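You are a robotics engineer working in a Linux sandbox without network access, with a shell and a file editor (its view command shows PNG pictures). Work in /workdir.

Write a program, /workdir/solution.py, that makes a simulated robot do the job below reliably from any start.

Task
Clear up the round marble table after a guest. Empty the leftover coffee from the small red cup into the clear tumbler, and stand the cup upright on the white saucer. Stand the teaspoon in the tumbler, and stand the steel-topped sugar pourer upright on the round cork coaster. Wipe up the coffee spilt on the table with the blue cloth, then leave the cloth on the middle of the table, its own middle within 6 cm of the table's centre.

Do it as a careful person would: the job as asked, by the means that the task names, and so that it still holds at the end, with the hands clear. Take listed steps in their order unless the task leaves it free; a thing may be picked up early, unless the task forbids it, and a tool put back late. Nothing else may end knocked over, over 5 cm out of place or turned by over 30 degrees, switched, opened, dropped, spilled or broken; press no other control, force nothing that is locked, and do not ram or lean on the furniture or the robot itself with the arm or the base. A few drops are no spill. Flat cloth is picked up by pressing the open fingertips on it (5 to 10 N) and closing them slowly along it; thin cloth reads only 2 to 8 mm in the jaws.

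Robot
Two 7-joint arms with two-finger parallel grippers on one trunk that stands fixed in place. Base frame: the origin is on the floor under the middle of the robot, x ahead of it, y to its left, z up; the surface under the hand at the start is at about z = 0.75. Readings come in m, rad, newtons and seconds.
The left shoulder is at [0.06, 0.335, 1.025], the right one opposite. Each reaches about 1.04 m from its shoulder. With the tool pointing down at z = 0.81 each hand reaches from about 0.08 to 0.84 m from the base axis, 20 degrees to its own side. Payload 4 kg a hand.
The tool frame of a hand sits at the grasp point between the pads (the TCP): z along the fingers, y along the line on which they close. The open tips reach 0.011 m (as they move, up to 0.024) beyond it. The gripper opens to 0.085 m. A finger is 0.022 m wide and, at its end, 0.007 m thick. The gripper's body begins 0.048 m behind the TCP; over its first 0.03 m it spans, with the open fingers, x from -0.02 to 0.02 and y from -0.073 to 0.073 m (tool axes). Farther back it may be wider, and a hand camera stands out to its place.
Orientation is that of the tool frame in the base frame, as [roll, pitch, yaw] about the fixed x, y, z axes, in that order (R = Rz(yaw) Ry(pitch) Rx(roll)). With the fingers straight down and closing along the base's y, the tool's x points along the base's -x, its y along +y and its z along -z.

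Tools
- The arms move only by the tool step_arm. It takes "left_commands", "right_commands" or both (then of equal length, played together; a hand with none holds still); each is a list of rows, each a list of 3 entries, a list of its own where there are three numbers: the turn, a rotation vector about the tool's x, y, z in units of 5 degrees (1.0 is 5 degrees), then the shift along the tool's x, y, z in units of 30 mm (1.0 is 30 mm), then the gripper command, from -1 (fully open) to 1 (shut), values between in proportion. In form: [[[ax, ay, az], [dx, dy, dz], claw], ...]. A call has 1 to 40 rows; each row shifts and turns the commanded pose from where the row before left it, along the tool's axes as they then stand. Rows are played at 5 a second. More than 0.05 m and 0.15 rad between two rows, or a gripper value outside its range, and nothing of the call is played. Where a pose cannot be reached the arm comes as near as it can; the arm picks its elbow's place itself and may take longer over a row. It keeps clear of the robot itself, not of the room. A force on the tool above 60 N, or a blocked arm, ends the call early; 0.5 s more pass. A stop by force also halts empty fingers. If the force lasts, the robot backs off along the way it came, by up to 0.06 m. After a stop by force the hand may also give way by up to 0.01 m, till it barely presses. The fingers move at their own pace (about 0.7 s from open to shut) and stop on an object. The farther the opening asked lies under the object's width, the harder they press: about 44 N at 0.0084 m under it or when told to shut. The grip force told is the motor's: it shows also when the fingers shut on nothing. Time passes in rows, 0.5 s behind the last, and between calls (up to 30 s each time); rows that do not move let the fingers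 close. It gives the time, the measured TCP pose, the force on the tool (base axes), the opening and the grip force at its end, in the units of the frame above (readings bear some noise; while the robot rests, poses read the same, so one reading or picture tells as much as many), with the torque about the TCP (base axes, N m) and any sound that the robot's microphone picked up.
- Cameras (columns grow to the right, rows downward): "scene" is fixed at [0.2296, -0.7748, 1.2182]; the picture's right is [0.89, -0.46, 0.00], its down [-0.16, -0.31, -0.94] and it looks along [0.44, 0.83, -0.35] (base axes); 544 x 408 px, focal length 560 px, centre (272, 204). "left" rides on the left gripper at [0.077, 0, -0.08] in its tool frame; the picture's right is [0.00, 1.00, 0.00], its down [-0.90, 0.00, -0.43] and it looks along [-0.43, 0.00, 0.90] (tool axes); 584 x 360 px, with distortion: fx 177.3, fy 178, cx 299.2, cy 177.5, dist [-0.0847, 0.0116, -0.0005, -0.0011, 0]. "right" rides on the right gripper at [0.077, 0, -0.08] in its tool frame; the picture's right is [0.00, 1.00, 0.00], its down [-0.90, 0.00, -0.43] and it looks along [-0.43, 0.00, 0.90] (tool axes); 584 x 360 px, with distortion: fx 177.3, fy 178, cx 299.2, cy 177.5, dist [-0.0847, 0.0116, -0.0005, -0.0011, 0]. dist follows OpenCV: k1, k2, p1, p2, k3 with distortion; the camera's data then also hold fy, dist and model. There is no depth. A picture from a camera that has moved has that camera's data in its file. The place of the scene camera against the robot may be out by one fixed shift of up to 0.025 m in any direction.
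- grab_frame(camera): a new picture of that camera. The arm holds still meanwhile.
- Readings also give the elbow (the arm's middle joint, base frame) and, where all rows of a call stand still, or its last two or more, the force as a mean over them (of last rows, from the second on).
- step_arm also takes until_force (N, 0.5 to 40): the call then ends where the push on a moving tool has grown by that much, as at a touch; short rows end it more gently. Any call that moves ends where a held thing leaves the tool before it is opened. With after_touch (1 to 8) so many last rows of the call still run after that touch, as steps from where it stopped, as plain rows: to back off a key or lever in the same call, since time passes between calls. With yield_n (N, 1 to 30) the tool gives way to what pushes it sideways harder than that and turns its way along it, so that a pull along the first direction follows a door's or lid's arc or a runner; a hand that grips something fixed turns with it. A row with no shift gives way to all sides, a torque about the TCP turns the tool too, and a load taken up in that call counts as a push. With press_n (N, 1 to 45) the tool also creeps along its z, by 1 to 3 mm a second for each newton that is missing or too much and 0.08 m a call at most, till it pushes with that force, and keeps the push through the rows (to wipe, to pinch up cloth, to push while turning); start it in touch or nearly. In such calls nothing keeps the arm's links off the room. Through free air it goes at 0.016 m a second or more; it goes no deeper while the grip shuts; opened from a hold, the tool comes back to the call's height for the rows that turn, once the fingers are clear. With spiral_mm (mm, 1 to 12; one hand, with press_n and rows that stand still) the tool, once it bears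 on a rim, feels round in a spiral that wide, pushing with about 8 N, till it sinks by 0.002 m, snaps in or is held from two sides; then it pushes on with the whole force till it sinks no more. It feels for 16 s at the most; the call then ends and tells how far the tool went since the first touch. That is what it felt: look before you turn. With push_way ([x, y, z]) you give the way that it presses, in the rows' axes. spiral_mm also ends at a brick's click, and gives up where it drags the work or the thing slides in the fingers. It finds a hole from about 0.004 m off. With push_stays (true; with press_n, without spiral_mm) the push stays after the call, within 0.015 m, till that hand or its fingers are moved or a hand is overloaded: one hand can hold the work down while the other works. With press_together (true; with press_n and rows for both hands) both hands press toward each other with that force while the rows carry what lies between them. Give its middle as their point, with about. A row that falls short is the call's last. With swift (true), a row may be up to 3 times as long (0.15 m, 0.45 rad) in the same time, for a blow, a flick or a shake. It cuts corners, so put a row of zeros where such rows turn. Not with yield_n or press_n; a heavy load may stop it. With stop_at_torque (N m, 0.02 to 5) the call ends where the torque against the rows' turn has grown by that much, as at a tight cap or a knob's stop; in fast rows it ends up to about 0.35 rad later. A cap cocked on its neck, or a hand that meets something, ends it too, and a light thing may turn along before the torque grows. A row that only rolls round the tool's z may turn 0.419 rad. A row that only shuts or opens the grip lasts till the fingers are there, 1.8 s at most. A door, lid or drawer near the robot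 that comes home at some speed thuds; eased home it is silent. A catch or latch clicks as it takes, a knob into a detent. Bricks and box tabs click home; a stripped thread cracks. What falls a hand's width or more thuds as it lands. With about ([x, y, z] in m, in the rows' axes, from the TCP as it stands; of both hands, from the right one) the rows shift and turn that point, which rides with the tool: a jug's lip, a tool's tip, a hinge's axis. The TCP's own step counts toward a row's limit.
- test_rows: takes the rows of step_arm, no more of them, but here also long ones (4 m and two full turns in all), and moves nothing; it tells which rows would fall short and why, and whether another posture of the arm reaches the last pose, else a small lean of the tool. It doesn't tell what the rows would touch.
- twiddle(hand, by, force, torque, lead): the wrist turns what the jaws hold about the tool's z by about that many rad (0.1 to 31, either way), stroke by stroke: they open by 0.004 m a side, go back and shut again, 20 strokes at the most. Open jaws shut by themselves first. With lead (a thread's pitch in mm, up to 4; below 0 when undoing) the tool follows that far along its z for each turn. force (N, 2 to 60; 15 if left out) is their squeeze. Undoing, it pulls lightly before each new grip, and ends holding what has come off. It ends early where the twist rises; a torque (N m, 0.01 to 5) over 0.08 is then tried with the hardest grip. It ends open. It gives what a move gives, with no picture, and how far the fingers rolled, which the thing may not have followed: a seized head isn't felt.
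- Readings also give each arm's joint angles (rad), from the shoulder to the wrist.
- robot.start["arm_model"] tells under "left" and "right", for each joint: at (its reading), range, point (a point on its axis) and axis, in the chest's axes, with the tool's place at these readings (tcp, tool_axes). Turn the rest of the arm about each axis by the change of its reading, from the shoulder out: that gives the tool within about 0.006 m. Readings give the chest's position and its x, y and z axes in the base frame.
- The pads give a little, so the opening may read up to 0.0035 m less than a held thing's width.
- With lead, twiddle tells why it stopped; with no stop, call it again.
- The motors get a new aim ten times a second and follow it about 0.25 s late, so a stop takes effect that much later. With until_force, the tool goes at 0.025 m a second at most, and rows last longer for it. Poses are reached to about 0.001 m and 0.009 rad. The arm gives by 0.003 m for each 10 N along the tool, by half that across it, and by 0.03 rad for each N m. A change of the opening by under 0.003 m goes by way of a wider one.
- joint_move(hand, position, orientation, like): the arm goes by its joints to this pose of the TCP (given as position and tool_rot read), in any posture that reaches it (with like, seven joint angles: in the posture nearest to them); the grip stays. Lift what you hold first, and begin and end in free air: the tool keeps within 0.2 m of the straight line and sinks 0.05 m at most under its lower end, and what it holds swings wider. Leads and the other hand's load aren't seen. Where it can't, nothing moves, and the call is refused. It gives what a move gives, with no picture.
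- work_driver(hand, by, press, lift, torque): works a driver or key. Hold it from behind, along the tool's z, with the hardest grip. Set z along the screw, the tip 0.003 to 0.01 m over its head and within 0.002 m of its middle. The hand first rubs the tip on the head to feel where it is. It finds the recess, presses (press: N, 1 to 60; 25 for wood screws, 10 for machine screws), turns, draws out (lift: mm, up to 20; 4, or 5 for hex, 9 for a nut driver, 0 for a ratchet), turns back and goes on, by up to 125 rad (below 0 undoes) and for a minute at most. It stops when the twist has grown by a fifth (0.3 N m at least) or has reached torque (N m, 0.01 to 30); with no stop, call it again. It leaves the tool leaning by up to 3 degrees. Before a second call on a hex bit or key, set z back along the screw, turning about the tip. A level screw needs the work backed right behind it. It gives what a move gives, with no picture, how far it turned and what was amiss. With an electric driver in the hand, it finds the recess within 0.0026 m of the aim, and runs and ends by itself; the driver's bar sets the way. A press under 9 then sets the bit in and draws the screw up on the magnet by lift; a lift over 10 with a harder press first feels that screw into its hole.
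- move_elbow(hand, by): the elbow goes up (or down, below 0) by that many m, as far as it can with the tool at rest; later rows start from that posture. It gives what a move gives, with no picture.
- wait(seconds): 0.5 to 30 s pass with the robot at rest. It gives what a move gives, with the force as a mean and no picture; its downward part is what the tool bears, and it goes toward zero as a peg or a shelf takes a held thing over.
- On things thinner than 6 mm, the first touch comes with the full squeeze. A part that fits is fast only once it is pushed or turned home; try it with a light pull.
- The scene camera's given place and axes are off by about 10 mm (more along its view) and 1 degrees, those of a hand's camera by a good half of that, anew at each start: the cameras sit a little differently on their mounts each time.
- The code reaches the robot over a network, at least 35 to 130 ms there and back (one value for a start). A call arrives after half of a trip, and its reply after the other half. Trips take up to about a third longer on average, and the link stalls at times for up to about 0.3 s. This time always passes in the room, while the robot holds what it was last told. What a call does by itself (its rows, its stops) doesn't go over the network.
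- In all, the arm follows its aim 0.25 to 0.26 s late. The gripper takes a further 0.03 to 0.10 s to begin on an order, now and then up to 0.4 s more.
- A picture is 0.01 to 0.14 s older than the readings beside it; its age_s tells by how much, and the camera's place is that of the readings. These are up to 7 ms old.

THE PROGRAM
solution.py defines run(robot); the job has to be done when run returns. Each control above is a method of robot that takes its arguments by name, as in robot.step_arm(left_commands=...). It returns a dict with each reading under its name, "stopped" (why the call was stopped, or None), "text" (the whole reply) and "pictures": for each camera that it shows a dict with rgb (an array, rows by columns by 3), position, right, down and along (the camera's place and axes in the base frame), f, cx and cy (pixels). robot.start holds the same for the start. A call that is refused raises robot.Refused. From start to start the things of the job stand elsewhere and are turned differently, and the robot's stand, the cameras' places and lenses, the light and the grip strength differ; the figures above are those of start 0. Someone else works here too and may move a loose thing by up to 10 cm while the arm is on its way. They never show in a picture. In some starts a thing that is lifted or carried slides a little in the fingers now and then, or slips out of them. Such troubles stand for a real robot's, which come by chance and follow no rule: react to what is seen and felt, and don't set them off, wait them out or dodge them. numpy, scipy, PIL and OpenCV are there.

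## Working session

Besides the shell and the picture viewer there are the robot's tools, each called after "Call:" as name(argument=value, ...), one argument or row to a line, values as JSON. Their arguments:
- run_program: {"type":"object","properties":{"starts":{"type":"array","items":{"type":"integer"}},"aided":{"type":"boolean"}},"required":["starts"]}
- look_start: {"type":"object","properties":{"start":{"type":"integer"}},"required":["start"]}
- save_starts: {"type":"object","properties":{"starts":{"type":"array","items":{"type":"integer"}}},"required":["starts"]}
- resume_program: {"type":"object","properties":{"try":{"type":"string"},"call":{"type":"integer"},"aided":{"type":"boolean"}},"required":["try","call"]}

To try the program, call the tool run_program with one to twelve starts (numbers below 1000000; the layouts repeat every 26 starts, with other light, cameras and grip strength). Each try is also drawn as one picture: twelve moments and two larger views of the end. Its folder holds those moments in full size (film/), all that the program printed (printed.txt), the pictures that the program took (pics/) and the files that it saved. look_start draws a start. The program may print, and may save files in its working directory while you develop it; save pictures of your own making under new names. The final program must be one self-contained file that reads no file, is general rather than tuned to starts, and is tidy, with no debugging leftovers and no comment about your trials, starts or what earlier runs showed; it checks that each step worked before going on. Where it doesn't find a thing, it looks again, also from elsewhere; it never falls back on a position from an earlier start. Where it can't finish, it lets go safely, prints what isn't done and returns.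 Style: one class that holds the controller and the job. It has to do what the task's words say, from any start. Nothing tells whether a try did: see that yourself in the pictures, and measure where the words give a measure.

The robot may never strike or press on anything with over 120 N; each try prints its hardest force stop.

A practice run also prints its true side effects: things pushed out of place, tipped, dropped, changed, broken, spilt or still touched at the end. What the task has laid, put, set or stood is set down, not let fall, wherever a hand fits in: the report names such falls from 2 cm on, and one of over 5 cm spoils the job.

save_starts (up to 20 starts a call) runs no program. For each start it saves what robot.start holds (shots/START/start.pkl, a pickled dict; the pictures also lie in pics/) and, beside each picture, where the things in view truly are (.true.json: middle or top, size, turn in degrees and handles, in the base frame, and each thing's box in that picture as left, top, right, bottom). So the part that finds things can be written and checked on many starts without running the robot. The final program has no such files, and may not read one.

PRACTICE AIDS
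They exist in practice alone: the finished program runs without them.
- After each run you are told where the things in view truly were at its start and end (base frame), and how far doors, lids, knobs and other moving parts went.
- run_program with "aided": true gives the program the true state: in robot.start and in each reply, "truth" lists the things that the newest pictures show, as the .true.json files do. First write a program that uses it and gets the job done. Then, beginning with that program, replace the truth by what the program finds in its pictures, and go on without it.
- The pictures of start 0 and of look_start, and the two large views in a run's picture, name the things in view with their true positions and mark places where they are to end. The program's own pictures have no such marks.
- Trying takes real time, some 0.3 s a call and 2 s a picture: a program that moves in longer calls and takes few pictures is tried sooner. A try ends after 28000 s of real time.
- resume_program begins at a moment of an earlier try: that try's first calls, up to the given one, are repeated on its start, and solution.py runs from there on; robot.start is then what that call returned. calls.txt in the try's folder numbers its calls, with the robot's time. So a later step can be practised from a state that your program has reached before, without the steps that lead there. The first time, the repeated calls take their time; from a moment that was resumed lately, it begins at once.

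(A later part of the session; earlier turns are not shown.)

```bash
cd /workdir && sed -n 1,520p solution.py
```

```text
"""Clear up a round cafe table with two arms and their hand cameras."""
from collections import defaultdict
from itertools import chain, islice, product, zip_longest
from types import SimpleNamespace as Record

import cv2
import numpy as np
from scipy.optimize import least_squares
from scipy.spatial import cKDTree
from scipy.spatial.transform import Rotation

SIDE = {'left': 1, 'right': -1}
OTHER = {'left': 'right', 'right': 'left'}
X, Y, Z = np.eye(3)
DEG = np.pi / 180
TABLE_Z = 0.75
TABLE_RADIUS = 0.4
FREE_Z = 1.0             # above this height a hand may swing by its joints
WIDE = 0.085             # the gripper's full opening
EMPTY = 0.0015           # fingers nearer than this hold nothing
CAMERA_AT = np.array([0.077, 0.0, -0.08])
REST_JOINTS = [0.77, -0.89, 0.79, 2.26, 0.42, 1.0, 0.3]
MOUNT_DOUBT = [0.004, 0.004, 0.008] + [0.007] * 3   # likely error of a hand camera's place and axes
EDGE_FLOOR = 0.008       # relative change per pixel below which an edge counts for little
ATTEMPTS = 7
LOW_BAR = 0.85           # share of the least score that will do for the best match of a repeated search
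SAME_PLACE = 0.013       # sightings nearer than this agree
SHOVE = 0.125            # how far from its last place a thing is looked for first
CELL = 0.003             # grid step for patches of cloth and coffee
FEW_DROPS = 25           # a patch of coffee with fewer grid points than this is no spill

# Outlines as rounded boxes: half length, half width, corner radius, height.
OUTLINES = {
    'tissue box': (0.055, 0.108, 0.012, 0.092),
    'tumbler': (0, 0, 0.04, 0.092),
    'cup': (0, 0, 0.05, 0.056),
    'pourer': (0, 0, 0.034, 0.135),
    'cloth': (0.085, 0.07, 0.01, 0.02),
    'coaster': (0, 0, 0.05, 0.006),
    'saucer': (0, 0, 0.075, 0.02),
    'spoon': (0.056, 0, 0.014, 0.014),
    'standing spoon': (0.03, 0, 0.012, 0.128),
}
BREAKABLE = ['tumbler', 'cup', 'pourer']
TALL = ['tissue box', *BREAKABLE]
FLAT = ['cloth', 'coaster', 'saucer', 'spoon']
# Carried things as spheres in their own frames: x, y, z, radius.
LOADS = {
    'cup': [(0, 0, 0.03, 0.034), (0.04, 0, 0.034, 0.016)],
    'pourer': [(0, 0, 0.028, 0.036), (0, 0, 0.07, 0.033), (0, 0, 0.11, 0.028)],
    'spoon': [(0.054, 0, 0.006, 0.015), (0.015, 0, 0.01, 0.008), (-0.062, 0, 0.003, 0.008)],
    'cloth': [(x, y, 0.0, 0.02) for x in (-0.06, -0.02, 0.02, 0.06) for y in (-0.02, 0.02)],
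}
SEAT_HEIGHT = 0.006
# How far from the planned height a load may touch down before its base is doubted; loads may sag in the fingers.
CONTACT_SLACK = {'saucer': 0.011, 'tumbler': 0.008, 'coaster': 0.04}
TOPS = {'cup': 'cup rim', 'pourer': 'pourer cap'}     # what the hand camera sees of a load
# Grasps: the fingers' heading (for the cup taken from its handle) and tilt from straight down, in degrees, and height.
# A low grasp holds the cup deeper; with the handle toward the palm, the wider angles need a higher one.
GRASPS = {'cup': [*product((-46, -32, -16, 0, 16, 32, 46), (18, 29, 40, 54), [0.025]),
                  *product((156, 168, 180, 192, 204), (18, 29, 40), [0.025]),
                  *product((146, 180, 214), (18, 29, 40, 54), [0.035])],
          'pourer': [*product(range(-120, 121, 24), (29, 40, 54), [0.093])]}
GRIP_WIDTHS = {'cup': (0.052, 0.066), 'pourer': (0.05, 0.067), 'spoon': (EMPTY, 0.014), 'cloth': (EMPTY, 0.05)}
CUP_RIM = (0.03, 0.056)          # radius, height
TUMBLER_RIM = (0.04, 0.092)
TUMBLER_FLOOR = 0.009
SPOON_GRIP = -0.024              # along the spoon from its middle toward the bowl
SPOON_TIP = np.array([0.07, 0.0, 0.008])
SPOON_OPENING = 0.028
CLOTH_HANG = 0.06
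CLOTH_RELEASE = 0.06
WIPE_HEIGHT = 0.04
# Tracks of the cloth about the middle of a rub: a long one and a short one for tight places.
RUBS = np.array([[(0, 100, 0), (0, -45, 0), (15, 45, 0), (7, -45, 0), (-15, 45, 0), (-15, -45, 0)],
                 [(0, 20, 0), (0, -20, 0), (6, 20, 0), (6, -20, 0), (-6, 20, 0), (-6, -20, 0)]]) / 1000
CLOTH_LEANS = np.array([(0, 0, 0), (0, -18, 0), (0, 18, 0), (-14, 0, 0), (14, 0, 0)]) * DEG
# The cup's tilt in degrees, and its lip's height over the tumbler's rim.
POUR_ARC = [(0, 0.096), (18, 0.084), (36, 0.065), (60, 0.04), (84, 0.032), (108, 0.03)]


def turn(vector):
    """Rotation matrices for rotation vectors."""
    return Rotation.from_rotvec(vector).as_matrix()


def ramp(values, low, high):
    """Zero at `low`, one at `high`, and level beyond both."""
    return np.clip((values - low) / (high - low), 0, 1)


def heading(azimuth):
    """Level unit vectors for azimuths."""
    return np.stack([np.cos(azimuth), np.sin(azimuth), np.zeros_like(azimuth)], -1)


def azimuth_of(vector):
    return np.arctan2(vector[1], vector[0])


def wrapped(angle):
    return (angle + np.pi) % (2 * np.pi) - np.pi


def leaning(azimuth, tilt):
    """Tool axes with the fingers tilted from straight down toward an azimuth, camera on top."""
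    return turn(azimuth * Z) @ turn(-tilt * Y) @ np.diag([1.0, -1.0, -1.0])


def pose(position, axes, about=(0, 0, 0)):
    """The 4x4 pose with these axes whose own point `about` lies at `position`."""
    result = np.eye(4)
    result[:3, :3] = axes
    result[:3, 3] = position - axes @ about
    return result


def placed(frame, points):
    """Points given in a frame, in the axes that the frame stands in."""
    return points @ frame[:3, :3].T + frame[:3, 3]


def shifted(frame, by):
    return pose(frame[:3, 3] + by, frame[:3, :3])


def backed(frame, distance):
    """A tool pose drawn back along its fingers."""
    return shifted(frame, -distance * frame[:3, 2])


def raised(frame, height):
    """A pose lifted straight up to at least this height."""
    return shifted(frame, max(height - frame[2, 3], 0) * Z)


def vantage(frame, point):
    """A tool pose moved level until its camera sees a point just ahead of the fingers."""
    camera = placed(frame, CAMERA_AT)
    sight = frame[:3, :3] @ turn(-8 * DEG * Y) @ Z
    return shifted(frame, point - camera - sight * (point[2] - camera[2]) / sight[2])


def gap(first, second):
    """Shift and rotation vector from one pose, or stack of poses, to another."""
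    rotation = second[..., :3, :3] @ np.swapaxes(first[..., :3, :3], -1, -2)
    return second[..., :3, 3] - first[..., :3, 3], Rotation.from_matrix(rotation).as_rotvec()


def apart(first, second):
    """The level distance between two poses."""
    return np.linalg.norm(first[:2, 3] - second[:2, 3])


def advanced(frame, shift, spin):
    """A pose, or stack of poses, shifted and turned in base axes."""
    result = frame.copy()
    result[..., :3, 3] += shift
    result[..., :3, :3] = turn(spin) @ frame[..., :3, :3]
    return result


def fingertip_reach(opening):
    return 0.024 - 0.013 * ((opening - 0.012) / 0.073) ** 2


def hand_spheres(opening):
    """The gripper and its camera as spheres in tool axes; the four finger ends come first."""
    half, tip = opening / 2, fingertip_reach(opening)
    joint = np.array([half + 0.019, tip - 0.051])
    knuckle = np.array([0.049 + 0.08 * opening, -0.064 - 0.27 * opening])
    finger = [(half + 0.002, tip - 0.009, 0.012), (half + 0.005, tip - 0.03, 0.014), (*joint, 0.015),
              (*(joint + knuckle) / 2, 0.015), (*knuckle, 0.015)]
    spheres = [(0, side * y, z, radius) for y, z, radius in finger for side in (1, -1)]
    spheres += [(0, 0, -0.095, 0.04), (0, 0, -0.135, 0.045), (0, 0, -0.18, 0.047),
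                (0.082, 0, -0.092, 0.03), (-0.033, 0, -0.092, 0.03),
                (0.05, 0.022, -0.15, 0.034), (0.05, -0.022, -0.15, 0.034)]
    return np.array(spheres)


def camera_shade(opening):
    """Spheres in tool axes that cover what the hand camera sees of its own gripper."""
    half, tip = opening / 2, fingertip_reach(opening)
    finger = [(0.004, half + 0.003, tip - 0.006, 0.011), (0.004, half + 0.004, tip - 0.017, 0.011),
              (0.004, half + 0.006, tip - 0.03, 0.012), (0.005, half + 0.017, tip - 0.044, 0.017),
              (0.008, 0.6 * half + 0.012, tip - 0.06, 0.014), (0.005, 0.6 * half + 0.032, tip - 0.066, 0.021),
              (0.005, 0.052, -0.075, 0.025), (0.008, 0.014, -0.073, 0.028)]
    return np.array([(x, side * y, z, radius) for x, y, z, radius in finger for side in (1, -1)])


def box_distances(points, boxes):
    """Distances from points to upright rounded boxes (x, y, yaw, half length, half width, radius, top)."""
    x, y, yaw, length, width, radius, top = boxes.astype(np.float32).T
    points = points.astype(np.float32)[..., None]
    dx, dy = points[..., 0, :] - x, points[..., 1, :] - y
    along = np.maximum(np.abs(dx * np.cos(yaw) + dy * np.sin(yaw)) - length, 0)
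    across = np.maximum(np.abs(dy * np.cos(yaw) - dx * np.sin(yaw)) - width, 0)
    beside = np.maximum(np.sqrt(along ** 2 + across ** 2) - radius, 0)
    return np.sqrt(beside ** 2 + np.maximum(points[..., 2, :] - top, 0) ** 2)


def arm_chain(model, chest):
    """An arm's joint axes and limits in the base frame."""
    axes = np.array(model['axis'])
    axes /= np.linalg.norm(axes, axis=1, keepdims=True)
    skew = np.array([np.cross(np.eye(3), axis) for axis in axes])
    tool_axes = Rotation.from_matrix(np.array(model['tool_axes']).T).as_matrix()
    low, high = np.array(model['range']).T
    return Record(at=np.array(model['at']), low=low, high=high, points=np.array(model['point']) + chest,
                  axes=axes, skew=skew, skew2=skew @ skew, tool=pose(np.array(model['tcp']) + chest, tool_axes))


def joint_margins(arm, joints):
    """How far each joint is from its limits; the elbow is to stay a little bent."""
    return np.minimum(joints - arm.low - 0.2 * np.eye(7)[3], arm.high - joints)


def forward(arm, joints):
    """Tool poses, joint places and joint axes for a stack of postures."""
    count = len(joints)
    rotation, offset = np.tile(np.eye(3), (count, 1, 1)), np.zeros((count, 3))
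    points, axes = np.empty((2, count, 7, 3))
    for j, angle in enumerate((joints - arm.at).T[..., None, None]):
        points[:, j], axes[:, j] = rotation @ arm.points[j] + offset, rotation @ arm.axes[j]
        rotation = rotation @ (np.eye(3) + np.sin(angle) * arm.skew[j] + (1 - np.cos(angle)) * arm.skew2[j])
        offset = points[:, j] - rotation @ arm.points[j]
    tools = np.tile(np.eye(4), (count, 1, 1))
    tools[:, :3] = rotation @ arm.tool[:3]
    tools[:, :3, 3] += offset
    return tools, points, axes


def inverse(arm, joints, goals, rounds):
    """Postures drawn toward goal poses by least joint motion, and how far they still were from them."""
    for _ in range(rounds):
        tools, points, axes = forward(arm, joints)
        shift, spin = gap(tools, goals)
        error = np.concatenate([shift, 0.3 * spin], 1)
        columns = np.concatenate([np.cross(axes, tools[:, None, :3, 3] - points), 0.3 * axes], 2)
        normal = columns.transpose(0, 2, 1) @ columns + 1e-4 * np.eye(6)
        step = (columns @ np.linalg.solve(normal, error[..., None]))[..., 0]
        joints = joints + step / np.maximum(np.abs(step).max(1, keepdims=True) / 0.5, 1)
    return joints, np.linalg.norm(error, axis=1)


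def stage_of(options, opening, load=None, takes=None, ignore=()):
    """One part of an errand: `options` yields the legs that a route may go on by, each with its cost."""
    return Record(options=options, opening=opening, load=load, takes=takes, ignore=ignore)


def rubbed(points, track, axes):
    """How surely the cloth wipes each point, from zero to one, on a track and held square to these level axes."""
    local, limits = points @ axes, track[1:] @ axes
    beyond = np.maximum(limits.min(0) - local, local - limits.max(0))
    return ramp(beyond[:, 0], 0.07, 0.02) * ramp(beyond[:, 1], 0.025, 0.005)


def in_turns(routes):
    """Routes reordered so that each first leg has its turn before any has another."""
    families = defaultdict(list)
    for route in routes:
        families[id(route.legs[0])].append(route)
    return [route for route in chain(*zip_longest(*families.values())) if route]


def mounted(picture, mount):
    """A camera's place and axes (as rows) after a correction of its mount: shift and turn in its own axes."""
    axes = np.array([picture['right'], picture['down'], picture['along']])
    return picture['position'] + mount[:3] @ axes, turn(mount[3:]) @ axes


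def project(view, points):
    """Pixel places of points in the base frame."""
    local = (points - view.position).astype(np.float32) @ view.axes.T.astype(np.float32)
    depth = np.maximum(local[..., 2], 0.01)
    x, y = local[..., 0] / depth, local[..., 1] / depth
    lens = view.picture
    k1, k2, p1, p2, k3 = map(float, lens['dist'])
    r2 = x * x + y * y
    stretch = 1 + r2 * (k1 + r2 * (k2 + r2 * k3))
    columns = (x * stretch + 2 * p1 * x * y + p2 * (r2 + 2 * x * x)) * lens['f'] + lens['cx']
    rows = (y * stretch + p1 * (r2 + 2 * y * y) + 2 * p2 * x * y) * lens['fy'] + lens['cy']
    return np.stack([columns, rows], -1).clip(-9e3, 9e3)


def pixel_rays(picture, pixels):
    """Unit rays in the camera's axes through pixel places."""
    matrix = np.array([[picture['f'], 0, picture['cx']], [0, picture['fy'], picture['cy']], [0, 0, 1]])
    flat = cv2.undistortPointsIter(pixels.reshape(-1, 1, 2).astype(float), matrix, np.asarray(picture['dist'], float),
                                   None, None, (cv2.TERM_CRITERIA_COUNT, 20, 0)).reshape(pixels.shape)
    rays = np.concatenate([flat, np.ones_like(flat[..., :1])], -1)
    return rays / np.linalg.norm(rays, axis=-1, keepdims=True)


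def nearness(view, points):
    """The weight that a view deserves at these points: one close by, less far off."""
    return np.minimum(0.36 / np.linalg.norm(points - view.position, axis=-1), 1) ** 2


def sample(image, pixels):
    """An image's values at a two-dimensional array of pixel places, and zero outside it."""
    return cv2.remap(image, pixels.astype(np.float32), None, cv2.INTER_LINEAR)


def blurred(image, sigma):
    return cv2.GaussianBlur(image, (0, 0), sigma)


def level_grid(middle, reach, step):
    """A square array of points on a level plane."""
    offsets = np.arange(-round(reach / step), round(reach / step) + 1) * step
    return middle + offsets[:, None, None] * X + offsets[None, :, None] * Y


def outline(name, frame):
    """Points round the foot and the top of the box that bounds a thing."""
    length, width, radius, height = OUTLINES[name]
    ring = arc(radius + 0.005, 0, 22)
    ring += np.sign(ring) * [length, width, 0]
    return placed(frame, np.vstack([ring, ring + height * Z]))


def silhouette(view, points):
    """A map of the pixels that a convex body with these corners covers."""
    corners = cv2.convexHull(project(view, points).round().astype(np.int32))
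    return cv2.fillConvexPoly(np.zeros_like(view.clear), corners, 1)


def coverage(views, points):
    """How well the views together show a row of points, from zero to one."""
    weights = sum(sample(view.clear, project(view, points[None])) * nearness(view, points) for view in views)
    return np.minimum(weights / 0.7, 1).mean()


def patch_sizes(views, material, grid):
    """For each point of a level grid, how many points the patch of a material has that it lies in."""
    total, count = 0, 0
    for view in views:
        pixels = project(view, grid)
        weights = sample(view.clear, pixels) * nearness(view, grid)
        total, count = total + weights * sample(view.maps[material], pixels), count + weights
    found = blurred(total / np.maximum(count, 0.3), 0.8) > 0.45
    count, labels = cv2.connectedComponents(cv2.dilate(np.uint8(found), np.ones((7, 7))))
    return found * np.bincount(labels[found], minlength=count)[labels]


def rim_pixels(view, centre, reach):
    """Where the bright table top ends along spokes from its centre: rays, and metres per pixel there."""
    radii = TABLE_RADIUS + np.arange(-reach - 0.012, reach + 0.012, 0.001)
    pixels = project(view, centre + arc(1, 0, 240)[1:, None] * radii[:, None])
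    pale = sample(view.rgb.min(2), pixels)
    fall = -np.gradient(cv2.GaussianBlur(pale, (0, 0), 2.0, sigmaY=0.01), axis=1)
    peaks = fall[:, 12:-12].argmax(1) + 12
    spokes, window = np.arange(len(peaks))[:, None], peaks[:, None] + np.arange(-12, 13)
    weights = np.maximum(fall[spokes, window] - 0.4 * fall[spokes, peaks[:, None]], 0) + 1e-9
    found = (pixels[spokes, window] * weights[..., None]).sum(1) / weights.sum(1, keepdims=True)
    inner, outer = pale[spokes, window][:, :5].mean(1), pale[spokes, window][:, -5:].mean(1)
    good = (inner > 1.6 * outer) & (inner > 0.5 * np.median(pale[:, 0][pale[:, 0] > 0]))
    good &= sample(view.clear, pixels)[spokes, window].min(1) > 0.9
    scale = 0.024 / np.linalg.norm(pixels[spokes, window][:, 0] - pixels[spokes, window][:, -1], axis=1).clip(1)
    return pixel_rays(view.picture, found)[good], scale[good]


def edge_map(rgb):
    """For each pixel the doubled direction across the edge through it, as a vector no longer than one."""
    tone = blurred(np.log(rgb + 20), 0.7)
    gx, gy = (cv2.Sobel(tone, cv2.CV_32F, dx, 1 - dx, scale=1 / 8) for dx in (1, 0))
    xx, yy, xy = (blurred(term.mean(2), 0.8) for term in (gx * gx, gy * gy, gx * gy))
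    return np.dstack([xx - yy, 2 * xy]) / (xx + yy + EDGE_FLOOR ** 2)[..., None]


def colour_maps(rgb, white):
    """How far each pixel looks like each material, with the marble taken as white."""
    red, green, blue = np.log((blurred(rgb, 0.7) + 4) / (white + 4)).transpose(2, 0, 1)
    warm, yellow = red - green, green - blue
    surround = cv2.medianBlur(rgb[..., 1].astype(np.uint8), 61).astype(np.float32)
    lit = ramp(green, -2.2, -1.7)
    return {
        'red': ramp(warm - 0.6 * yellow, 0.1, 0.3) * lit,
        'cork': ramp(warm, 0.1, 0.18) * ramp(warm, 0.5, 0.4) * ramp(yellow, 0.18, 0.3) * ramp(yellow, 0.9, 0.7),
        'amber': ramp(yellow, 0.6, 0.9) * ramp(warm, 0.15, 0.25),
        'blue': ramp(yellow, -0.1, -0.2) * ramp(warm, 0, -0.05) * lit,
        'coffee': ramp(yellow, 0.25, 0.4) * ramp(warm, 0.04, 0.1),
        'stain': ramp(yellow, 0.05, 0.25) * ramp(warm, 0, 0.03),
        'plain': ramp(np.hypot(warm, 0.6 * yellow), 0.16, 0.08) * ramp(green, -0.9, -0.5),
        'dark': ramp(np.log((surround + 4) / (blurred(rgb[..., 1], 0.7) + 4)), 0.12, 0.4),
        'black': ramp(rgb[..., 1] / white[1], 0.045, 0.025),
    }


def arc(radius, height, count, span=360):
    """Points on a level circle, or on the part of it about the x axis."""
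    return radius * heading(np.linspace(-span / 2, span / 2, count + 1) * DEG) + height * Z


def line(first, last, count):
    return np.linspace(first, last, count + 1)


def both_sides(points):
    return [points, points * [1, -1, 1]]


def pattern(lines, patches, least, facing=False, turning=False, origin=(0, 0, 0)):
    """What a thing looks like: lines that show as edges, and patches of (material, weight, points).

    The x axis of a `facing` pattern points at the camera; a `turning` one is tried at all azimuths.
    A score under `least` is too little for a find in a new place.
    """
    pieces = np.concatenate([np.stack([points[:-1], points[1:]], 1) for points in lines])
    return Record(pieces=pieces - origin, patches=[(name, weight, points - origin) for name, weight, points in patches],
                  least=least, facing=facing, turning=turning, origin=np.array(origin))


PATTERNS = {
    'cup': pattern(
        [arc(0.0285, 0.056, 24)],
        [('red', 0.4, arc(0.0295, 0.054, 16)), ('red', 0.2, arc(0.029, 0.042, 6, 120)),
         ('red', -0.4, arc(0.021, 0.056, 12))],
        0.8, facing=True),
    'cup rim': pattern(
        [arc(0.0305, 0.056, 24)],
        [('red', 0.4, arc(0.0305, 0.055, 16)), ('red', -0.4, arc(0.025, 0.056, 12))],
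        0.8),
    'cup handle': pattern(
        both_sides(line((0.034, 0.005, 0.044), (0.05, 0.005, 0.042), 3)),
        [('red', 2, line((0.036, 0, 0.044), (0.051, 0, 0.041), 5)),
         ('red', -1, np.concatenate(both_sides(line((0.04, 0.012, 0.044), (0.052, 0.012, 0.042), 2))))],
        1.25, turning=True),
    'tumbler': pattern(
        [arc(0.0395, 0.092, 32), arc(0.034, 0.004, 6, 150),
         *both_sides(line((0.003, 0.035, 0.015), (0.003, 0.039, 0.075), 3))],
        [('dark', 0.4, arc(0.0395, 0.092, 24)), ('dark', -0.3, arc(0.047, 0.092, 16))],
        0.83, facing=True),
    'saucer': pattern(
        [arc(0.0735, 0.021, 40), arc(0.032, 0.008, 14)],
        [('plain', 0.2, arc(0.055, 0.014, 16)), ('dark', -0.5, arc(0.045, 0.011, 16))],
        0.7),
    'coaster': pattern(
        [arc(0.051, 0.005, 32)],
        [('cork', 0.8, arc(0.044, 0.006, 20)), ('cork', -0.5, arc(0.058, 0.004, 20)),
         ('amber', -0.6, arc(0.03, 0.006, 8))],
        0.95),
    'pourer': pattern(
        [arc(0.028, 0.125, 14, 220) * [-1, 1, 1], arc(0.028, 0.116, 10, 160), arc(0.028, 0.086, 6, 130),
         arc(0.035, 0.002, 8, 150), *both_sides(line((0.005, 0.034, 0.015), (0.005, 0.032, 0.075), 3))],
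        [('plain', -0.4, arc(0.017, 0.131, 10)),
         ('plain', 0.4, np.vstack([arc(0.033, z, 3, 90) for z in (0.02, 0.05)])),
         ('cork', -0.3, arc(0.017, 0.131, 10)), ('blue', -0.2, arc(0.017, 0.131, 10))],
        0.78, facing=True),
    'pourer cap': pattern(
        [arc(0.029, 0.119, 32)],
        [('plain', -0.4, arc(0.017, 0.131, 10))],
        0.6),
    'spoon': pattern(
        [*both_sides(line((-0.068, 0.004, 0.003), (0.014, 0.002, 0.011), 8)),
         arc(1, 0, 9, 300) * [0.023, 0.014, 1] + [0.047, 0, 0.009]],
        [('dark', 0.5, arc(0.007, 0.006, 5, 300) + 0.047 * X),
         ('dark', 0.5, line((-0.066, 0, 0.003), (0.014, 0, 0.011), 9)),
         ('plain', 0.3, np.concatenate(both_sides(line((-0.065, 0.014, 0), (0.01, 0.014, 0), 4)))),
         ('dark', -0.5, np.concatenate(both_sides(line((-0.065, 0.012, 0), (0.01, 0.012, 0), 4))))],
        1.47, turning=True, origin=(0.047, 0, 0)),
    'standing spoon': pattern(
        both_sides(line((-0.018, 0.002, 0.056), (0.028, 0.0035, 0.122), 8)),
        [('dark', 0.1, line((-0.004, 0, 0.076), (0.028, 0, 0.122), 8))],
        0.65, turning=True, origin=(-0.03, 0, 0)),
    'tissue box': pattern(
        [*both_sides(line((-0.05, 0.115, 0.09), (0.05, 0.115, 0.09), 4)),
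         *(line((x, -0.1, 0.09), (x, 0.1, 0.09), 8) for x in (-0.061, 0.061))],
        [('amber', 0.3, arc(0.04, 0.09, 7, 315)),
         ('amber', 1, np.array([(x, y, 0.09) for x in (-0.05, 0.05) for y in (-0.1, -0.05, 0, 0.05, 0.1)])),
         ('amber', -0.5, np.array([(x, y, 0.09) for x in (-0.075, 0, 0.075) for y in (-0.13, 0.13)]))],
        1.0, turning=True),
}


def likeness(views, look, spots, yaws):
    """How well a pattern fits the pictures at each of the spots, turned by each of the yaws."""
    totals, counts = np.zeros((2, 1 + len(look.patches), len(spots)))
    points = np.concatenate([look.pieces.reshape(-1, 3), *(points for _, _, points in look.patches)]).astype(np.float32)
    splits = np.cumsum([2 * len(look.pieces), *(len(points) for _, _, points in look.patches)])[:-1]
    for view in views:
        offsets = view.position - spots
        axes = turn((np.arctan2(offsets[:, 1], offsets[:, 0]) if look.facing else yaws)[:, None] * Z).astype(np.float32)
        ends, *patches = np.split(project(view, points @ axes.transpose(0, 2, 1) + spots[:, None]), splits, 1)
        middles, (dx, dy) = (ends[:, ::2] + ends[:, 1::2]) / 2, (ends[:, 1::2] - ends[:, ::2]).transpose(2, 0, 1)
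        edges = sample(view.edges, middles)
        along = (edges[..., 0] * (dy * dy - dx * dx) - edges[..., 1] * 2 * dx * dy) / (dx * dx + dy * dy + 0.5)
        values = [along] + [factor * sample(view.maps[name], pixels)
                            for (name, factor, _), pixels in zip(look.patches, patches)]
        weight = nearness(view, spots)
        for k, (value, pixels) in enumerate(zip(values, [middles, *patches])):
            clear = sample(view.clear, pixels)
            totals[k] += weight * (value * clear).mean(1)
            counts[k] += weight * clear.mean(1)
    return totals / np.maximum(counts, 0.7)


def best_fit(views, look, spots):
    """The pose, starting from one of the spots, at which a pattern fits best, and its score against the least."""
    def best(spots, yaws, count):
        scores = np.concatenate([likeness(views, look, spots[k:k + 1000], yaws[k:k + 1000]).sum(0)
                                 for k in range(0, len(spots), 1000)])
        order = np.argsort(-scores)[:count]
        return spots[order], yaws[order], scores[order]

    def spread(spots, yaws, shifts, turns):
        shape = (len(spots), len(shifts), len(turns))
        return (np.broadcast_to(spots[:, None, None] + shifts[:, None], (*shape, 3)).reshape(-1, 3),
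                np.broadcast_to(yaws[:, None, None] + turns, shape).reshape(-1))

    fixed, yaws = len(spots) == 1, np.zeros(len(spots))
    if look.turning:
        spots = spots[np.argsort(-likeness(views, look, spots, yaws)[1])[:400]]
        spots, yaws = spread(spots, yaws[:400], np.zeros((1, 3)), np.arange(0, 360, 6) * DEG)
    for count, step in ((40, 0.002), (4, 0.0007)):
        spots, yaws, _ = best(spots, yaws, count)
        shifts = level_grid(np.zeros(3), 0 if fixed else 2 * step, step).reshape(-1, 3)
        spots, yaws = spread(spots, yaws, shifts, np.arange(-2, 3) * 12 * step if look.turning else np.zeros(1))
    (spot,), (yaw,), (score,) = best(spots, yaws, 1)
```

```bash
cd /workdir && sed -n 520,1000p solution.py
```

```text
    (spot,), (yaw,), (score,) = best(spots, yaws, 1)
    return pose(spot, turn(yaw * Z), look.origin), score / look.least


class TableClearer:
    """Looks at the table, plans each errand for a whole arm, and does the job step by step."""

    def __init__(self, robot):
        self.robot = robot
        self.state = robot.start
        chest = np.array(robot.start['chest position'])
        self.arms = {hand: arm_chain(robot.start['arm_model'][hand], chest) for hand in SIDE}
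        self.openings = dict.fromkeys(SIDE, WIDE)
        self.mounts = {hand: np.zeros(6) for hand in SIDE}
        self.resting = set()
        self.hand = 'right'
        self.load = None        # name of the thing in the working hand
        self.hold = None        # its pose in the tool frame
        self.centre = None
        self.things = {}        # name: pose of the middle of its foot
        self.spill = np.empty((0, 3))   # points of the table that bear coffee
        self.poured = False
        self.splashed = False   # whether the cup has slipped since the last look over the table
        self.doubt = None       # name of a thing to be looked for before going on
        self.alarms = {}        # where things were thought to be when a check of them failed

    # ---------------------------------------------------------------- moving

    def tool(self, hand=None):
        hand = hand or self.hand
        axes = Rotation.from_euler('xyz', self.state[f'{hand}_tool_rot']).as_matrix()
        return pose(np.array(self.state[f'{hand}_position']), axes)

    def joints(self, hand):
        return np.array(self.state[f'{hand}_joint angles'])

    def width(self):
        return self.state[f'{self.hand}_gripper_width']

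    def play(self, steps, **options):
        """Play rows of (turn, shift, opening) and tell why they stopped, if they did."""
        rows = [[(spin / (5 * DEG)).tolist(), (shift / 0.03).tolist(), 1 - 2 * opening / WIDE]
                for spin, shift, opening in steps]
        for first in range(0, len(rows), 40):
            self.state = self.robot.step_arm(**{f'{self.hand}_commands': rows[first:first + 40]}, **options)
            if self.state['stopped']:
                break
        return self.state['stopped']

    def travel(self, goals, pace=0.04, eased=False, **options):
        """Go straight from pose to pose, by `pace` metres a row at most."""
        steps, last = [], self.tool()
        for goal in goals:
            origin = last
            shift, spin = gap(origin, goal)
            rows = max(np.linalg.norm(shift) / pace, np.linalg.norm(spin) / min(5 * pace, 0.14))
            shares = np.linspace(0, 1, int(1.5 * rows + 2 if eased else rows + 1) + 1)[1:]
            for share in shares ** 2 * (3 - 2 * shares) if eased else shares:
                frame = advanced(origin, share * shift, share * spin)
                step, twist = gap(last, frame)
                steps.append((twist @ last[:3, :3], step @ last[:3, :3], self.openings[self.hand]))
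                last = frame
        return self.play(steps, **options)

    def move(self, goals, **options):
        """Travel through free air and make sure of having arrived, with the load if there is one."""
        stopped = self.travel(goals, **options)
        self.check_load()
        shift, spin = gap(self.tool(), goals[-1])
        if stopped or np.linalg.norm(shift) > 0.012 or np.linalg.norm(spin) > 0.1:
            raise RuntimeError(f'the {self.hand} hand fell short ({stopped or "out of reach"})')

    def touch(self, goal, force):
        """Creep toward a pose and tell whether the tool met something on the way."""
        stopped = self.travel([goal], pace=0.004, until_force=force)
        self.check_load()
        return bool(stopped)

    def set_fingers(self, opening, rows=1, **options):
        widths = np.linspace(self.openings[self.hand], opening, rows + 1)[1:]
        self.openings[self.hand] = opening
        self.play([(np.zeros(3), np.zeros(3), float(width)) for width in widths], **options)

    def swing(self, goal, like):
        """Go by the joints to a pose high above the table; where that is refused, first go part of the way straight."""
        if self.tool()[2, 3] < FREE_Z - 0.01:
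            self.travel([raised(self.tool(), FREE_Z)])
        for _ in range(4):
            try:
                self.state = self.robot.joint_move(
                    hand=self.hand, position=goal[:3, 3].tolist(), like=[float(angle) for angle in like],
                    orientation=Rotation.from_matrix(goal[:3, :3]).as_euler('xyz').tolist())
                return
            except self.robot.Refused:
                shift, spin = gap(self.tool(), goal)
                self.travel([raised(advanced(self.tool(), 0.35 * shift, 0.35 * spin), FREE_Z + 0.05)])
        raise RuntimeError(f'the {self.hand} arm finds no way to swing')

    def rest(self, hand):
        """Draw a hand back beside its shoulder."""
        if hand not in self.resting:
            working, self.hand = self.hand, hand
            self.swing(pose([0.3, 0.42 * SIDE[hand], 1.05], leaning(-25 * DEG * SIDE[hand], 35 * DEG)), REST_JOINTS)
            self.resting.add(hand)
            self.hand = working

    def use(self, hand):
        self.rest(OTHER[hand])
        self.resting.discard(hand)
        self.hand = hand

    def hold_of(self, name, tool):
        """The pose in the tool frame that a thing has once it is gripped from a tool pose."""
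        if name == 'cloth':
            return pose(CLOTH_HANG * Z, leaning(0, 0))
        hold = np.linalg.inv(tool) @ self.things[name]
        if name in TALL:
            hold[1, 3] = 0      # the fingers centre a round thing
        return hold

    def check_load(self):
        """Notice when the fingers have shut on nothing, and note where the load was last."""
        if self.load and self.width() < EMPTY:
            name, self.load = self.load, None
            self.splashed |= name == 'cup'
            self.things[name] = pose([*(self.tool() @ self.hold)[:2, 3], TABLE_Z], self.things[name][:3, :3])
            raise self.trouble(name, 'is not in the fingers')

    def trouble(self, name, words):
        """An error after which a thing has to be looked for."""
        self.doubt = name
        return RuntimeError(f'the {name} {words}')

    # -------------------------------------------------------------- planning

    def boxes(self, names):
        """Things as rounded boxes."""
        return np.array([(*self.things[name][:2, 3], azimuth_of(self.things[name][:, 0]), *OUTLINES[name][:3],
                          self.things[name][2, 3] + OUTLINES[name][3]) for name in names]).reshape(-1, 7)

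    def obstacles(self, hand, ignore):
        """The wall behind the table, the robot's own parts and the things, as rounded boxes."""
        side = SIDE[hand]
        boxes = [(self.centre[0] + TABLE_RADIUS + 0.5, 0, 0, 0.5, 2, 0, 3),
                 (0.1, -0.42 * side, 0, 0.18, 0.06, 0.07, 1.5),
                 (0.06, 0.335 * side, 0, 0, 0, 0.07, 1.09), (-0.05, 0, 0, 0.05, 0.1, 0.05, 2)]
        return np.vstack([boxes, self.boxes(name for name in self.things if name not in ignore)])

    def clearances(self, hand, joints, stage, holds):
        """For each posture, the room left to each obstacle and, last, to the table top."""
        tools, points, _ = forward(self.arms[hand], joints)
        own = hand_spheres(stage.opening)
        elbow, wrist = points[:, 3:4], points[:, 5:6]
        links = np.concatenate([elbow + (wrist - elbow) * np.linspace(0, 1, 5)[:, None],
                                (wrist + points[:, 6:7]) / 2], 1)
        centres = np.concatenate([own[:, :3] @ tools[:, :3, :3].transpose(0, 2, 1) + tools[:, None, :3, 3], links], 1)
        radii = np.concatenate([own[:, 3], np.full(6, 0.055)])
        above_table = (centres[:, 6:, 2] - radii[6:]).min(1) - TABLE_Z
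        if stage.load:
            load, frames = np.array(LOADS[stage.load]), tools @ holds
            carried = load[:, :3] @ frames[:, :3, :3].transpose(0, 2, 1) + frames[:, None, :3, 3]
            centres, radii = np.concatenate([centres, carried], 1), np.concatenate([radii, load[:, 3]])
        boxes = self.obstacles(hand, (stage.load, *stage.ignore))
        return np.column_stack([(box_distances(centres, boxes) - radii[:, None]).min(1), above_table])

    def rate(self, hand, routes, stage):
        """Follow the routes' newest legs with the arm's model; add what they cost and where they end."""
        arm = self.arms[hand]
        joints = np.array([route.joints for route in routes])
        holds = np.array([route.hold for route in routes])
        frames = np.array([[route.pose, *route.legs[-1]] for route in routes])
        effort, miss, jerk = np.zeros((3, len(routes)))
        margin, room = np.inf, np.inf
        # An errand is begun only with some reserve; a route may leave a tight spot if it gets no tighter.
        least_margin = np.minimum(joint_margins(arm, joints) - 0.01, 0.0 if self.load else 0.05)
        least_room = np.minimum(self.clearances(hand, joints, stage, holds) - 0.002, 0.0 if self.load else 0.003)
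        for origin, goal in zip(frames.swapaxes(0, 1), frames.swapaxes(0, 1)[1:]):
            shift, spin = gap(origin, goal)
            count = int(max(np.linalg.norm(shift, axis=1).max() / 0.03, np.linalg.norm(spin, axis=1).max() / 0.2)) + 1
            for share in np.arange(1, count + 1) / count:
                before = joints
                joints, error = inverse(arm, joints, advanced(origin, share * shift, share * spin), 2)
                change = np.abs(joints - before).max(1)
                asked = (np.linalg.norm(spin, axis=1) + np.linalg.norm(shift, axis=1) / 0.2) / count
                effort, miss, jerk = effort + change, np.maximum(miss, error), np.maximum(jerk, change / (asked + 0.02))
                margin = np.minimum(margin, joint_margins(arm, joints))
                room = np.minimum(room, self.clearances(hand, joints, stage, holds))
        costs = (0.25 * effort + np.maximum(jerk - 1.5, 0) + 0.04 * (joints[:, ::2] ** 2).sum(1)
                 + 4 * (np.maximum(1 - margin / 0.35, 0) ** 2).sum(1)
                 + 6 * (np.maximum(1 - room / 0.035, 0) ** 2).sum(1))
        costs[(miss > 0.012) | (margin < least_margin).any(1) | (room < least_room).any(1)] = np.inf
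        for route, cost, end in zip(routes, costs, joints):
            route.cost, route.joints, route.pose = route.cost + cost, end, route.legs[-1][-1]

    def entries(self, hand, routes, stage):
        """Versions of the routes that begin with a swing to above their first pose, in various postures."""
        arm = self.arms[hand]
        seeds = [[reach + 0.5 * swivel, 0.5, swivel, 1.5, *wrist]
                 for reach, swivel in ((0, 0), (0.3, 0.6), (-0.9, 1.2), (0.6, -0.7))
                 for wrist in ((0, 1, 0), (1.5, -1, -1.5), (-1.5, -1, 1.5))]
        goals = np.array([raised(route.legs[-1][0], FREE_Z) for route in routes]).repeat(len(seeds), 0)
        joints, error = inverse(arm, np.tile(seeds, (len(routes), 1)), goals, 25)
        joints = wrapped(joints)
        elbows = forward(arm, joints)[1][:, 3]
        usable = (error < 0.001) & (joint_margins(arm, joints).min(1) > 0.1) & (elbows[:, 2] > FREE_Z)
        usable &= self.clearances(hand, joints, stage, None).min(1) > 0.01
        result = []
        for k in np.flatnonzero(usable):
            route = routes[k // len(seeds)]
            cost = route.cost + 1.0 + 0.1 * np.abs(joints[k] - self.joints(hand)).max()
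            result.append(Record(**{**vars(route), 'entry': (goals[k], joints[k]), 'pose': goals[k],
                                    'joints': joints[k], 'cost': cost}))
        return result

    def search(self, hand, stages, thorough):
        """Beam search for the cheapest way through the stages, one leg for each."""
        routes = [Record(hand=hand, entry=None, pose=self.tool(hand), joints=self.joints(hand),
                         hold=self.hold if self.load else np.eye(4), legs=[], cost=0)]
        beam = 120 if thorough else 40
        for stage in stages:
            routes = list(islice((Record(**{**vars(route), 'legs': route.legs + [leg], 'cost': route.cost + cost})
                                  for route in routes for leg, cost in stage.options(route)), 65 * beam))
            if stage is stages[0] and routes and not self.load:
                routes += self.entries(hand, routes, stage)
            if routes:
                self.rate(hand, routes, stage)
            routes = sorted((route for route in routes if route.cost < np.inf), key=lambda route: route.cost)
            routes = (in_turns(routes) if thorough else routes)[:beam]
            for route in routes if stage.takes else ():
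                route.hold = self.hold_of(stage.takes, route.pose)
        return routes[0] if routes else None

    def plan(self, stages, preferred=None):
        """The best route for the loaded hand, or else for the preferred one if it has any."""
        for thorough, hand in product((False, True), [self.hand] if self.load else [preferred, OTHER[preferred]]):
            route = self.search(hand, stages, thorough)
            if route:
                return route
        raise RuntimeError('there is no clear way for the arm')

    def begin(self, route):
        self.use(route.hand)
        if route.entry:
            self.swing(*route.entry)

    # ---------------------------------------------------------------- seeing

    def view_of(self, hand, picture):
        """A picture with its camera, and a map of the pixels that the hand and its load leave clear."""
        view = Record(hand=hand, picture=picture, rgb=picture['rgb'].astype(np.float32))
        view.position, view.axes = mounted(picture, self.mounts[hand])
        rows, columns = view.rgb.shape[:2]
        grid = np.stack(np.meshgrid(np.arange(0.5, columns, 2), np.arange(0.5, rows, 2)), -1)
        rays = pixel_rays(picture, grid) @ view.axes
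        spheres = camera_shade(self.state[f'{hand}_gripper_width'])
        if self.load:
            load = np.array(LOADS[self.load]) * [1, 1, 1, 1.2]
            load[:, :3] = placed(self.hold, load[:, :3])
            spheres = np.vstack([spheres, load])
        centres = placed(self.tool(hand), spheres[:, :3]) - view.position
        along = rays @ centres.T
        shaded = ((along > 0) & ((centres ** 2).sum(1) - along ** 2 < spheres[:, 3] ** 2)).any(-1)
        view.clear = cv2.resize(np.float32(~shaded), (columns, rows))
        return view

    def read(self, view):
        """Add the edge and colour maps to a view."""
        pixels = project(view, level_grid(self.centre, 0.7 * TABLE_RADIUS, 0.01))
        colours = sample(view.rgb, pixels)[sample(view.clear, pixels) > 0.9]
        marble = colours[colours[:, 0] > 0.7 * np.percentile(colours[:, 0], 80)]
        view.edges, view.maps = edge_map(view.rgb), colour_maps(view.rgb, np.median(marble, 0))
        return view

    def find_table(self, views):
        """Roughly place the table: a disc that is brighter just inside its rim than just outside."""
        centres = level_grid(np.array([0.65, 0, TABLE_Z]), 0.3, 0.01).reshape(-1, 1, 3)
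        score = 0
        for view in views:
            pale = np.log(blurred(view.rgb.min(2), 1.5) + 5)
            inner, outer = (project(view, centres + arc(TABLE_RADIUS + step, 0, 48)) for step in (-0.015, 0.015))
            step = (sample(pale, inner) - sample(pale, outer)).clip(-0.5, 0.8)
            score += (step * sample(view.clear, inner) * sample(view.clear, outer)).sum(1)
        self.centre = centres[score.argmax(), 0]

    def calibrate(self, views):
        """Fit the table's centre and the cameras' mounts to the table's rim in all the pictures."""
        def misfit(values):
            mounts = dict(zip(SIDE, values[2:].reshape(2, 6)))
            errors = [values[2:] / (2 * MOUNT_DOUBT)]
            for view, (rays, scale) in zip(views, rims):
                position, axes = mounted(view.picture, mounts[view.hand])
                rays = rays @ axes
                spots = position[:2] + rays[:, :2] * (TABLE_Z - position[2]) / rays[:, 2:]
                pixels = (np.linalg.norm(spots - values[:2], axis=1) - TABLE_RADIUS) / scale - 0.2
                errors.append(np.sign(pixels) * np.sqrt(np.log1p((pixels / slack) ** 2)))
            return np.concatenate(errors)

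        values = np.concatenate([self.centre[:2], *self.mounts.values()])
        for reach, slack in ((0.03, 4), (0.012, 1), (0.006, 0.5)):
            rims = [rim_pixels(view, self.centre, reach) for view in views]
            values = least_squares(misfit, values, x_scale=0.01, max_nfev=30).x
            self.centre = np.array([*values[:2], TABLE_Z])
            self.mounts = dict(zip(SIDE, values[2:].reshape(2, 6)))
            for view in views:
                view.position, view.axes = mounted(view.picture, self.mounts[view.hand])

    def look(self):
        reply = self.robot.grab_frame(camera=self.hand)
        return self.read(self.view_of(self.hand, reply['pictures'][self.hand]))

    def hand_for(self, point):
        return 'left' if point[1] > self.centre[1] else 'right'

    def look_at(self, point, azimuth, hand):
        """Go high over the table and look at a point, facing about this way."""
        route = self.plan([self.viewing(point, azimuth)], hand)
        self.begin(route)
        self.move(route.legs[0], **self.gait())
        return self.look()

    def look_round(self, point):
        """Three views of a point; a loaded hand turns less for them, and comes back."""
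        if not self.load:
            return [self.look_at(point, azimuth * DEG, self.hand_for(point)) for azimuth in (-55, 0, 55)]
        home = raised(self.tool(), FREE_Z)
        views = [self.look_at(point, azimuth_of(home[:, 0]) + swivel * DEG, self.hand) for swivel in (0, -20, 20)]
        self.move([home], **self.gait())
        return views

    def scan(self, swivel=0):
        """Views of the whole table, three from each hand."""
        return [self.look_at(self.centre + [ahead, side * aside, 0], side * (azimuth + swivel) * DEG, hand)
                for hand, side in SIDE.items()
                for ahead, aside, azimuth in ((-0.1, 0.19, -90), (0.06, 0.2, 0), (-0.2, 0.15, 0))]

    def unblocked(self, views, name=None):
        """The views cut down to the table top, less the pixels in which other things may cover this one."""
        result = []
        for view in views:
            clear = view.clear * silhouette(view, self.centre + arc(TABLE_RADIUS - 0.008, 0, 90))
            for other, frame in self.things.items():
                if other not in (name, self.load):
                    clear *= 1 - silhouette(view, outline(other, frame))
            result.append(Record(**{**vars(view), 'clear': clear}))
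        return result

    def spots(self, name, reach):
        """Free places on the table to try a thing at: close-set about its last one, and out to some reach."""
        spots = level_grid(self.centre, TABLE_RADIUS, 0.005).reshape(-1, 3)
        spots = spots[np.linalg.norm(spots - self.centre, axis=1) < TABLE_RADIUS - 0.015]
        others = [other for other in self.things if other in TALL and other not in (name, self.load)]
        if name in TALL and others:
            spots = spots[box_distances(spots, self.boxes(others)).min(1) > 0]
        if name not in self.things:
            return spots
        last = placed(self.things[name], PATTERNS[name].origin)
        distances = np.linalg.norm(spots - last, axis=1)
        close = level_grid(last, 0.012, 0.002).reshape(-1, 3)
        return np.vstack([spots[(distances > 0.02) & (distances < reach)], close])

    def fit_cloth(self, views):
        grid = level_grid(self.centre + 0.008 * Z, TABLE_RADIUS, CELL)
        sizes = patch_sizes(views, 'blue', grid)
        if sizes.max() * CELL ** 2 < 0.004:
            return None
        middle, (length, width), degrees = cv2.minAreaRect(grid[sizes == sizes.max(), :2].astype(np.float32))
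        yaw = (degrees + 90 * (width > length)) * DEG
        last = azimuth_of(self.things.get('cloth', np.eye(4))[:, 0])
        return pose(np.array([*middle, TABLE_Z]), turn((last + wrapped(2 * (yaw - last)) / 2) * Z))

    def fit(self, name, views, reach, bar=1):
        """The pose at which the views show a thing within some reach of its last place, or None."""
        if name in FLAT:
            views = self.unblocked(views, name)
        if name == 'cloth':
            return self.fit_cloth(views)
        looks = [name, 'pourer cap'] if name == 'pourer' and not reach else [name]
        fits = [best_fit(views, PATTERNS[look], self.spots(name, reach)) for look in looks]
        frame, merit = max(fits, key=lambda fit: fit[1])
        expected = name in self.things and apart(frame, self.things[name]) < SAME_PLACE
        if merit < (0.75 if expected else bar):
            return None
        if name == 'cup':
            turned, merit = best_fit(views, PATTERNS['cup handle'], frame[None, :3, 3])
            if merit > 1 or not expected:
                return turned
        return pose(frame[:3, 3], self.things[name][:3, :3]) if expected and not PATTERNS[name].turning else frame

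    def loose(self):
        """The things that should be found standing or lying on their own, the tall ones first."""
        return [name for name in TALL + FLAT
                if name != self.load and not (name == 'spoon' and 'standing spoon' in self.things)]

    def shown(self, name, views):
        """Whether the views have all of a thing's last place in them."""
        return name in self.things and coverage(views, outline(name, self.things[name])) > 0.9

    def spoon_stands(self, views):
        """Look for the spoon's handle rising out of the tumbler, and note it if it is there."""
        frame, merit = best_fit(views, PATTERNS['standing spoon'], self.things['tumbler'][None, :3, 3])
        last = self.things.get('spoon')
        expected = last is not None and apart(frame, last) < 0.05 and frame[:, 0] @ last[:, 0] < -0.9
        if merit < (0.6 if expected else 1):
            return False
        self.things['standing spoon'] = frame
        self.things.pop('spoon', None)
        return True

    def locate(self, views, wanted, bar=1):
        """Find the wanted things anywhere and the others near their places; return the wanted ones not found."""
        missing = []
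        for name in self.loose():
            if name in wanted or self.shown(name, views):
                frame = self.fit(name, views, SHOVE) if name in self.things else None
                if frame is None and name in wanted:
                    frame = self.fit(name, views, np.inf, bar)
                if frame is not None:
                    self.things[name] = frame
                elif name in wanted:
                    missing.append(name)
        return missing

    def seek(self, name):
        """Look for a thing from several sides, first about its last place and then all over the table."""
        def shows(views):
            found = not self.locate(views, [name])
            return found or (name == 'spoon' and 'tumbler' in self.things and self.spoon_stands(views))

        if name in self.things and shows(self.look_round(self.things[name][:3, 3])):
            return
        if not self.load:
            views = self.scan(30)
            if shows(views) or (name in TALL and not self.locate(views, [name], LOW_BAR)):
                return
        self.things.pop(name, None)
        raise RuntimeError(f'the {name} is not to be seen')

    def sighting(self, name, view):
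        """A thing's pose if a close view shows it about where it should be, or else None."""
        frame = self.fit(name, [view], 0)
        return frame if frame is not None and apart(frame, self.things[name]) < 2 * SAME_PLACE else None

    def insist(self, name, holds, words):
        """Stop when a check of a thing fails, unless a search since the same alarm found it unmoved."""
        earlier = self.alarms.get((name, words))
        if not holds and (earlier is None or apart(earlier, self.things[name]) > SAME_PLACE):
            self.alarms[name, words] = self.things[name]
            raise self.trouble(name, words)

    def follow_load(self, frames, view):
        """See whether the load has slid in the fingers, and set tool poses so that it still goes the same way."""
        if self.load not in TOPS:
            return frames
        to_load = np.linalg.inv(self.tool() @ self.hold)
        close = Record(**{**vars(view), 'position': placed(to_load, view.position),
                          'axes': view.axes @ to_load[:3, :3].T, 'clear': np.ones_like(view.clear)})
        between_pads = level_grid(np.zeros(3), 0.046, 0.002).reshape(-1, 3) @ self.hold[[0, 2, 1], :3]
        slide, merit = best_fit([close], PATTERNS[TOPS[self.load]], between_pads)
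        if merit < 1.15 or np.linalg.norm(slide[:3, 3]) < 0.009:
            return frames
        print(f'The {self.load} has slid {1000 * np.linalg.norm(slide[:3, 3]):.0f} mm in the fingers.')
        before, self.hold = self.hold, self.hold @ slide
        return [frame @ before @ np.linalg.inv(self.hold) for frame in frames]

    def follow(self, name, frames, words, view=None):
        """Look at a thing from here, and set poses that were made for its last place to where it is now."""
        view = view or self.look()
        frames = self.follow_load(frames, view)
        expected, seen = self.things[name], self.sighting(name, view)
        self.insist(name, seen is not None, words)
        if seen is None:
            return frames
        self.things[name] = seen
        if np.linalg.norm(gap(expected, seen)[1]) > 14 * DEG:
            raise RuntimeError(f'the {name} is turned otherwise than it seemed')
        return [seen @ np.linalg.inv(expected) @ frame for frame in frames]

    def cloth_is_below(self):
        """Whether the middle of the cloth's last place is still blue."""
        view = self.look()
        pixels = project(view, placed(self.things['cloth'], level_grid(0.01 * Z, 1, 0.2) * [0.05, 0.025, 1]))
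```

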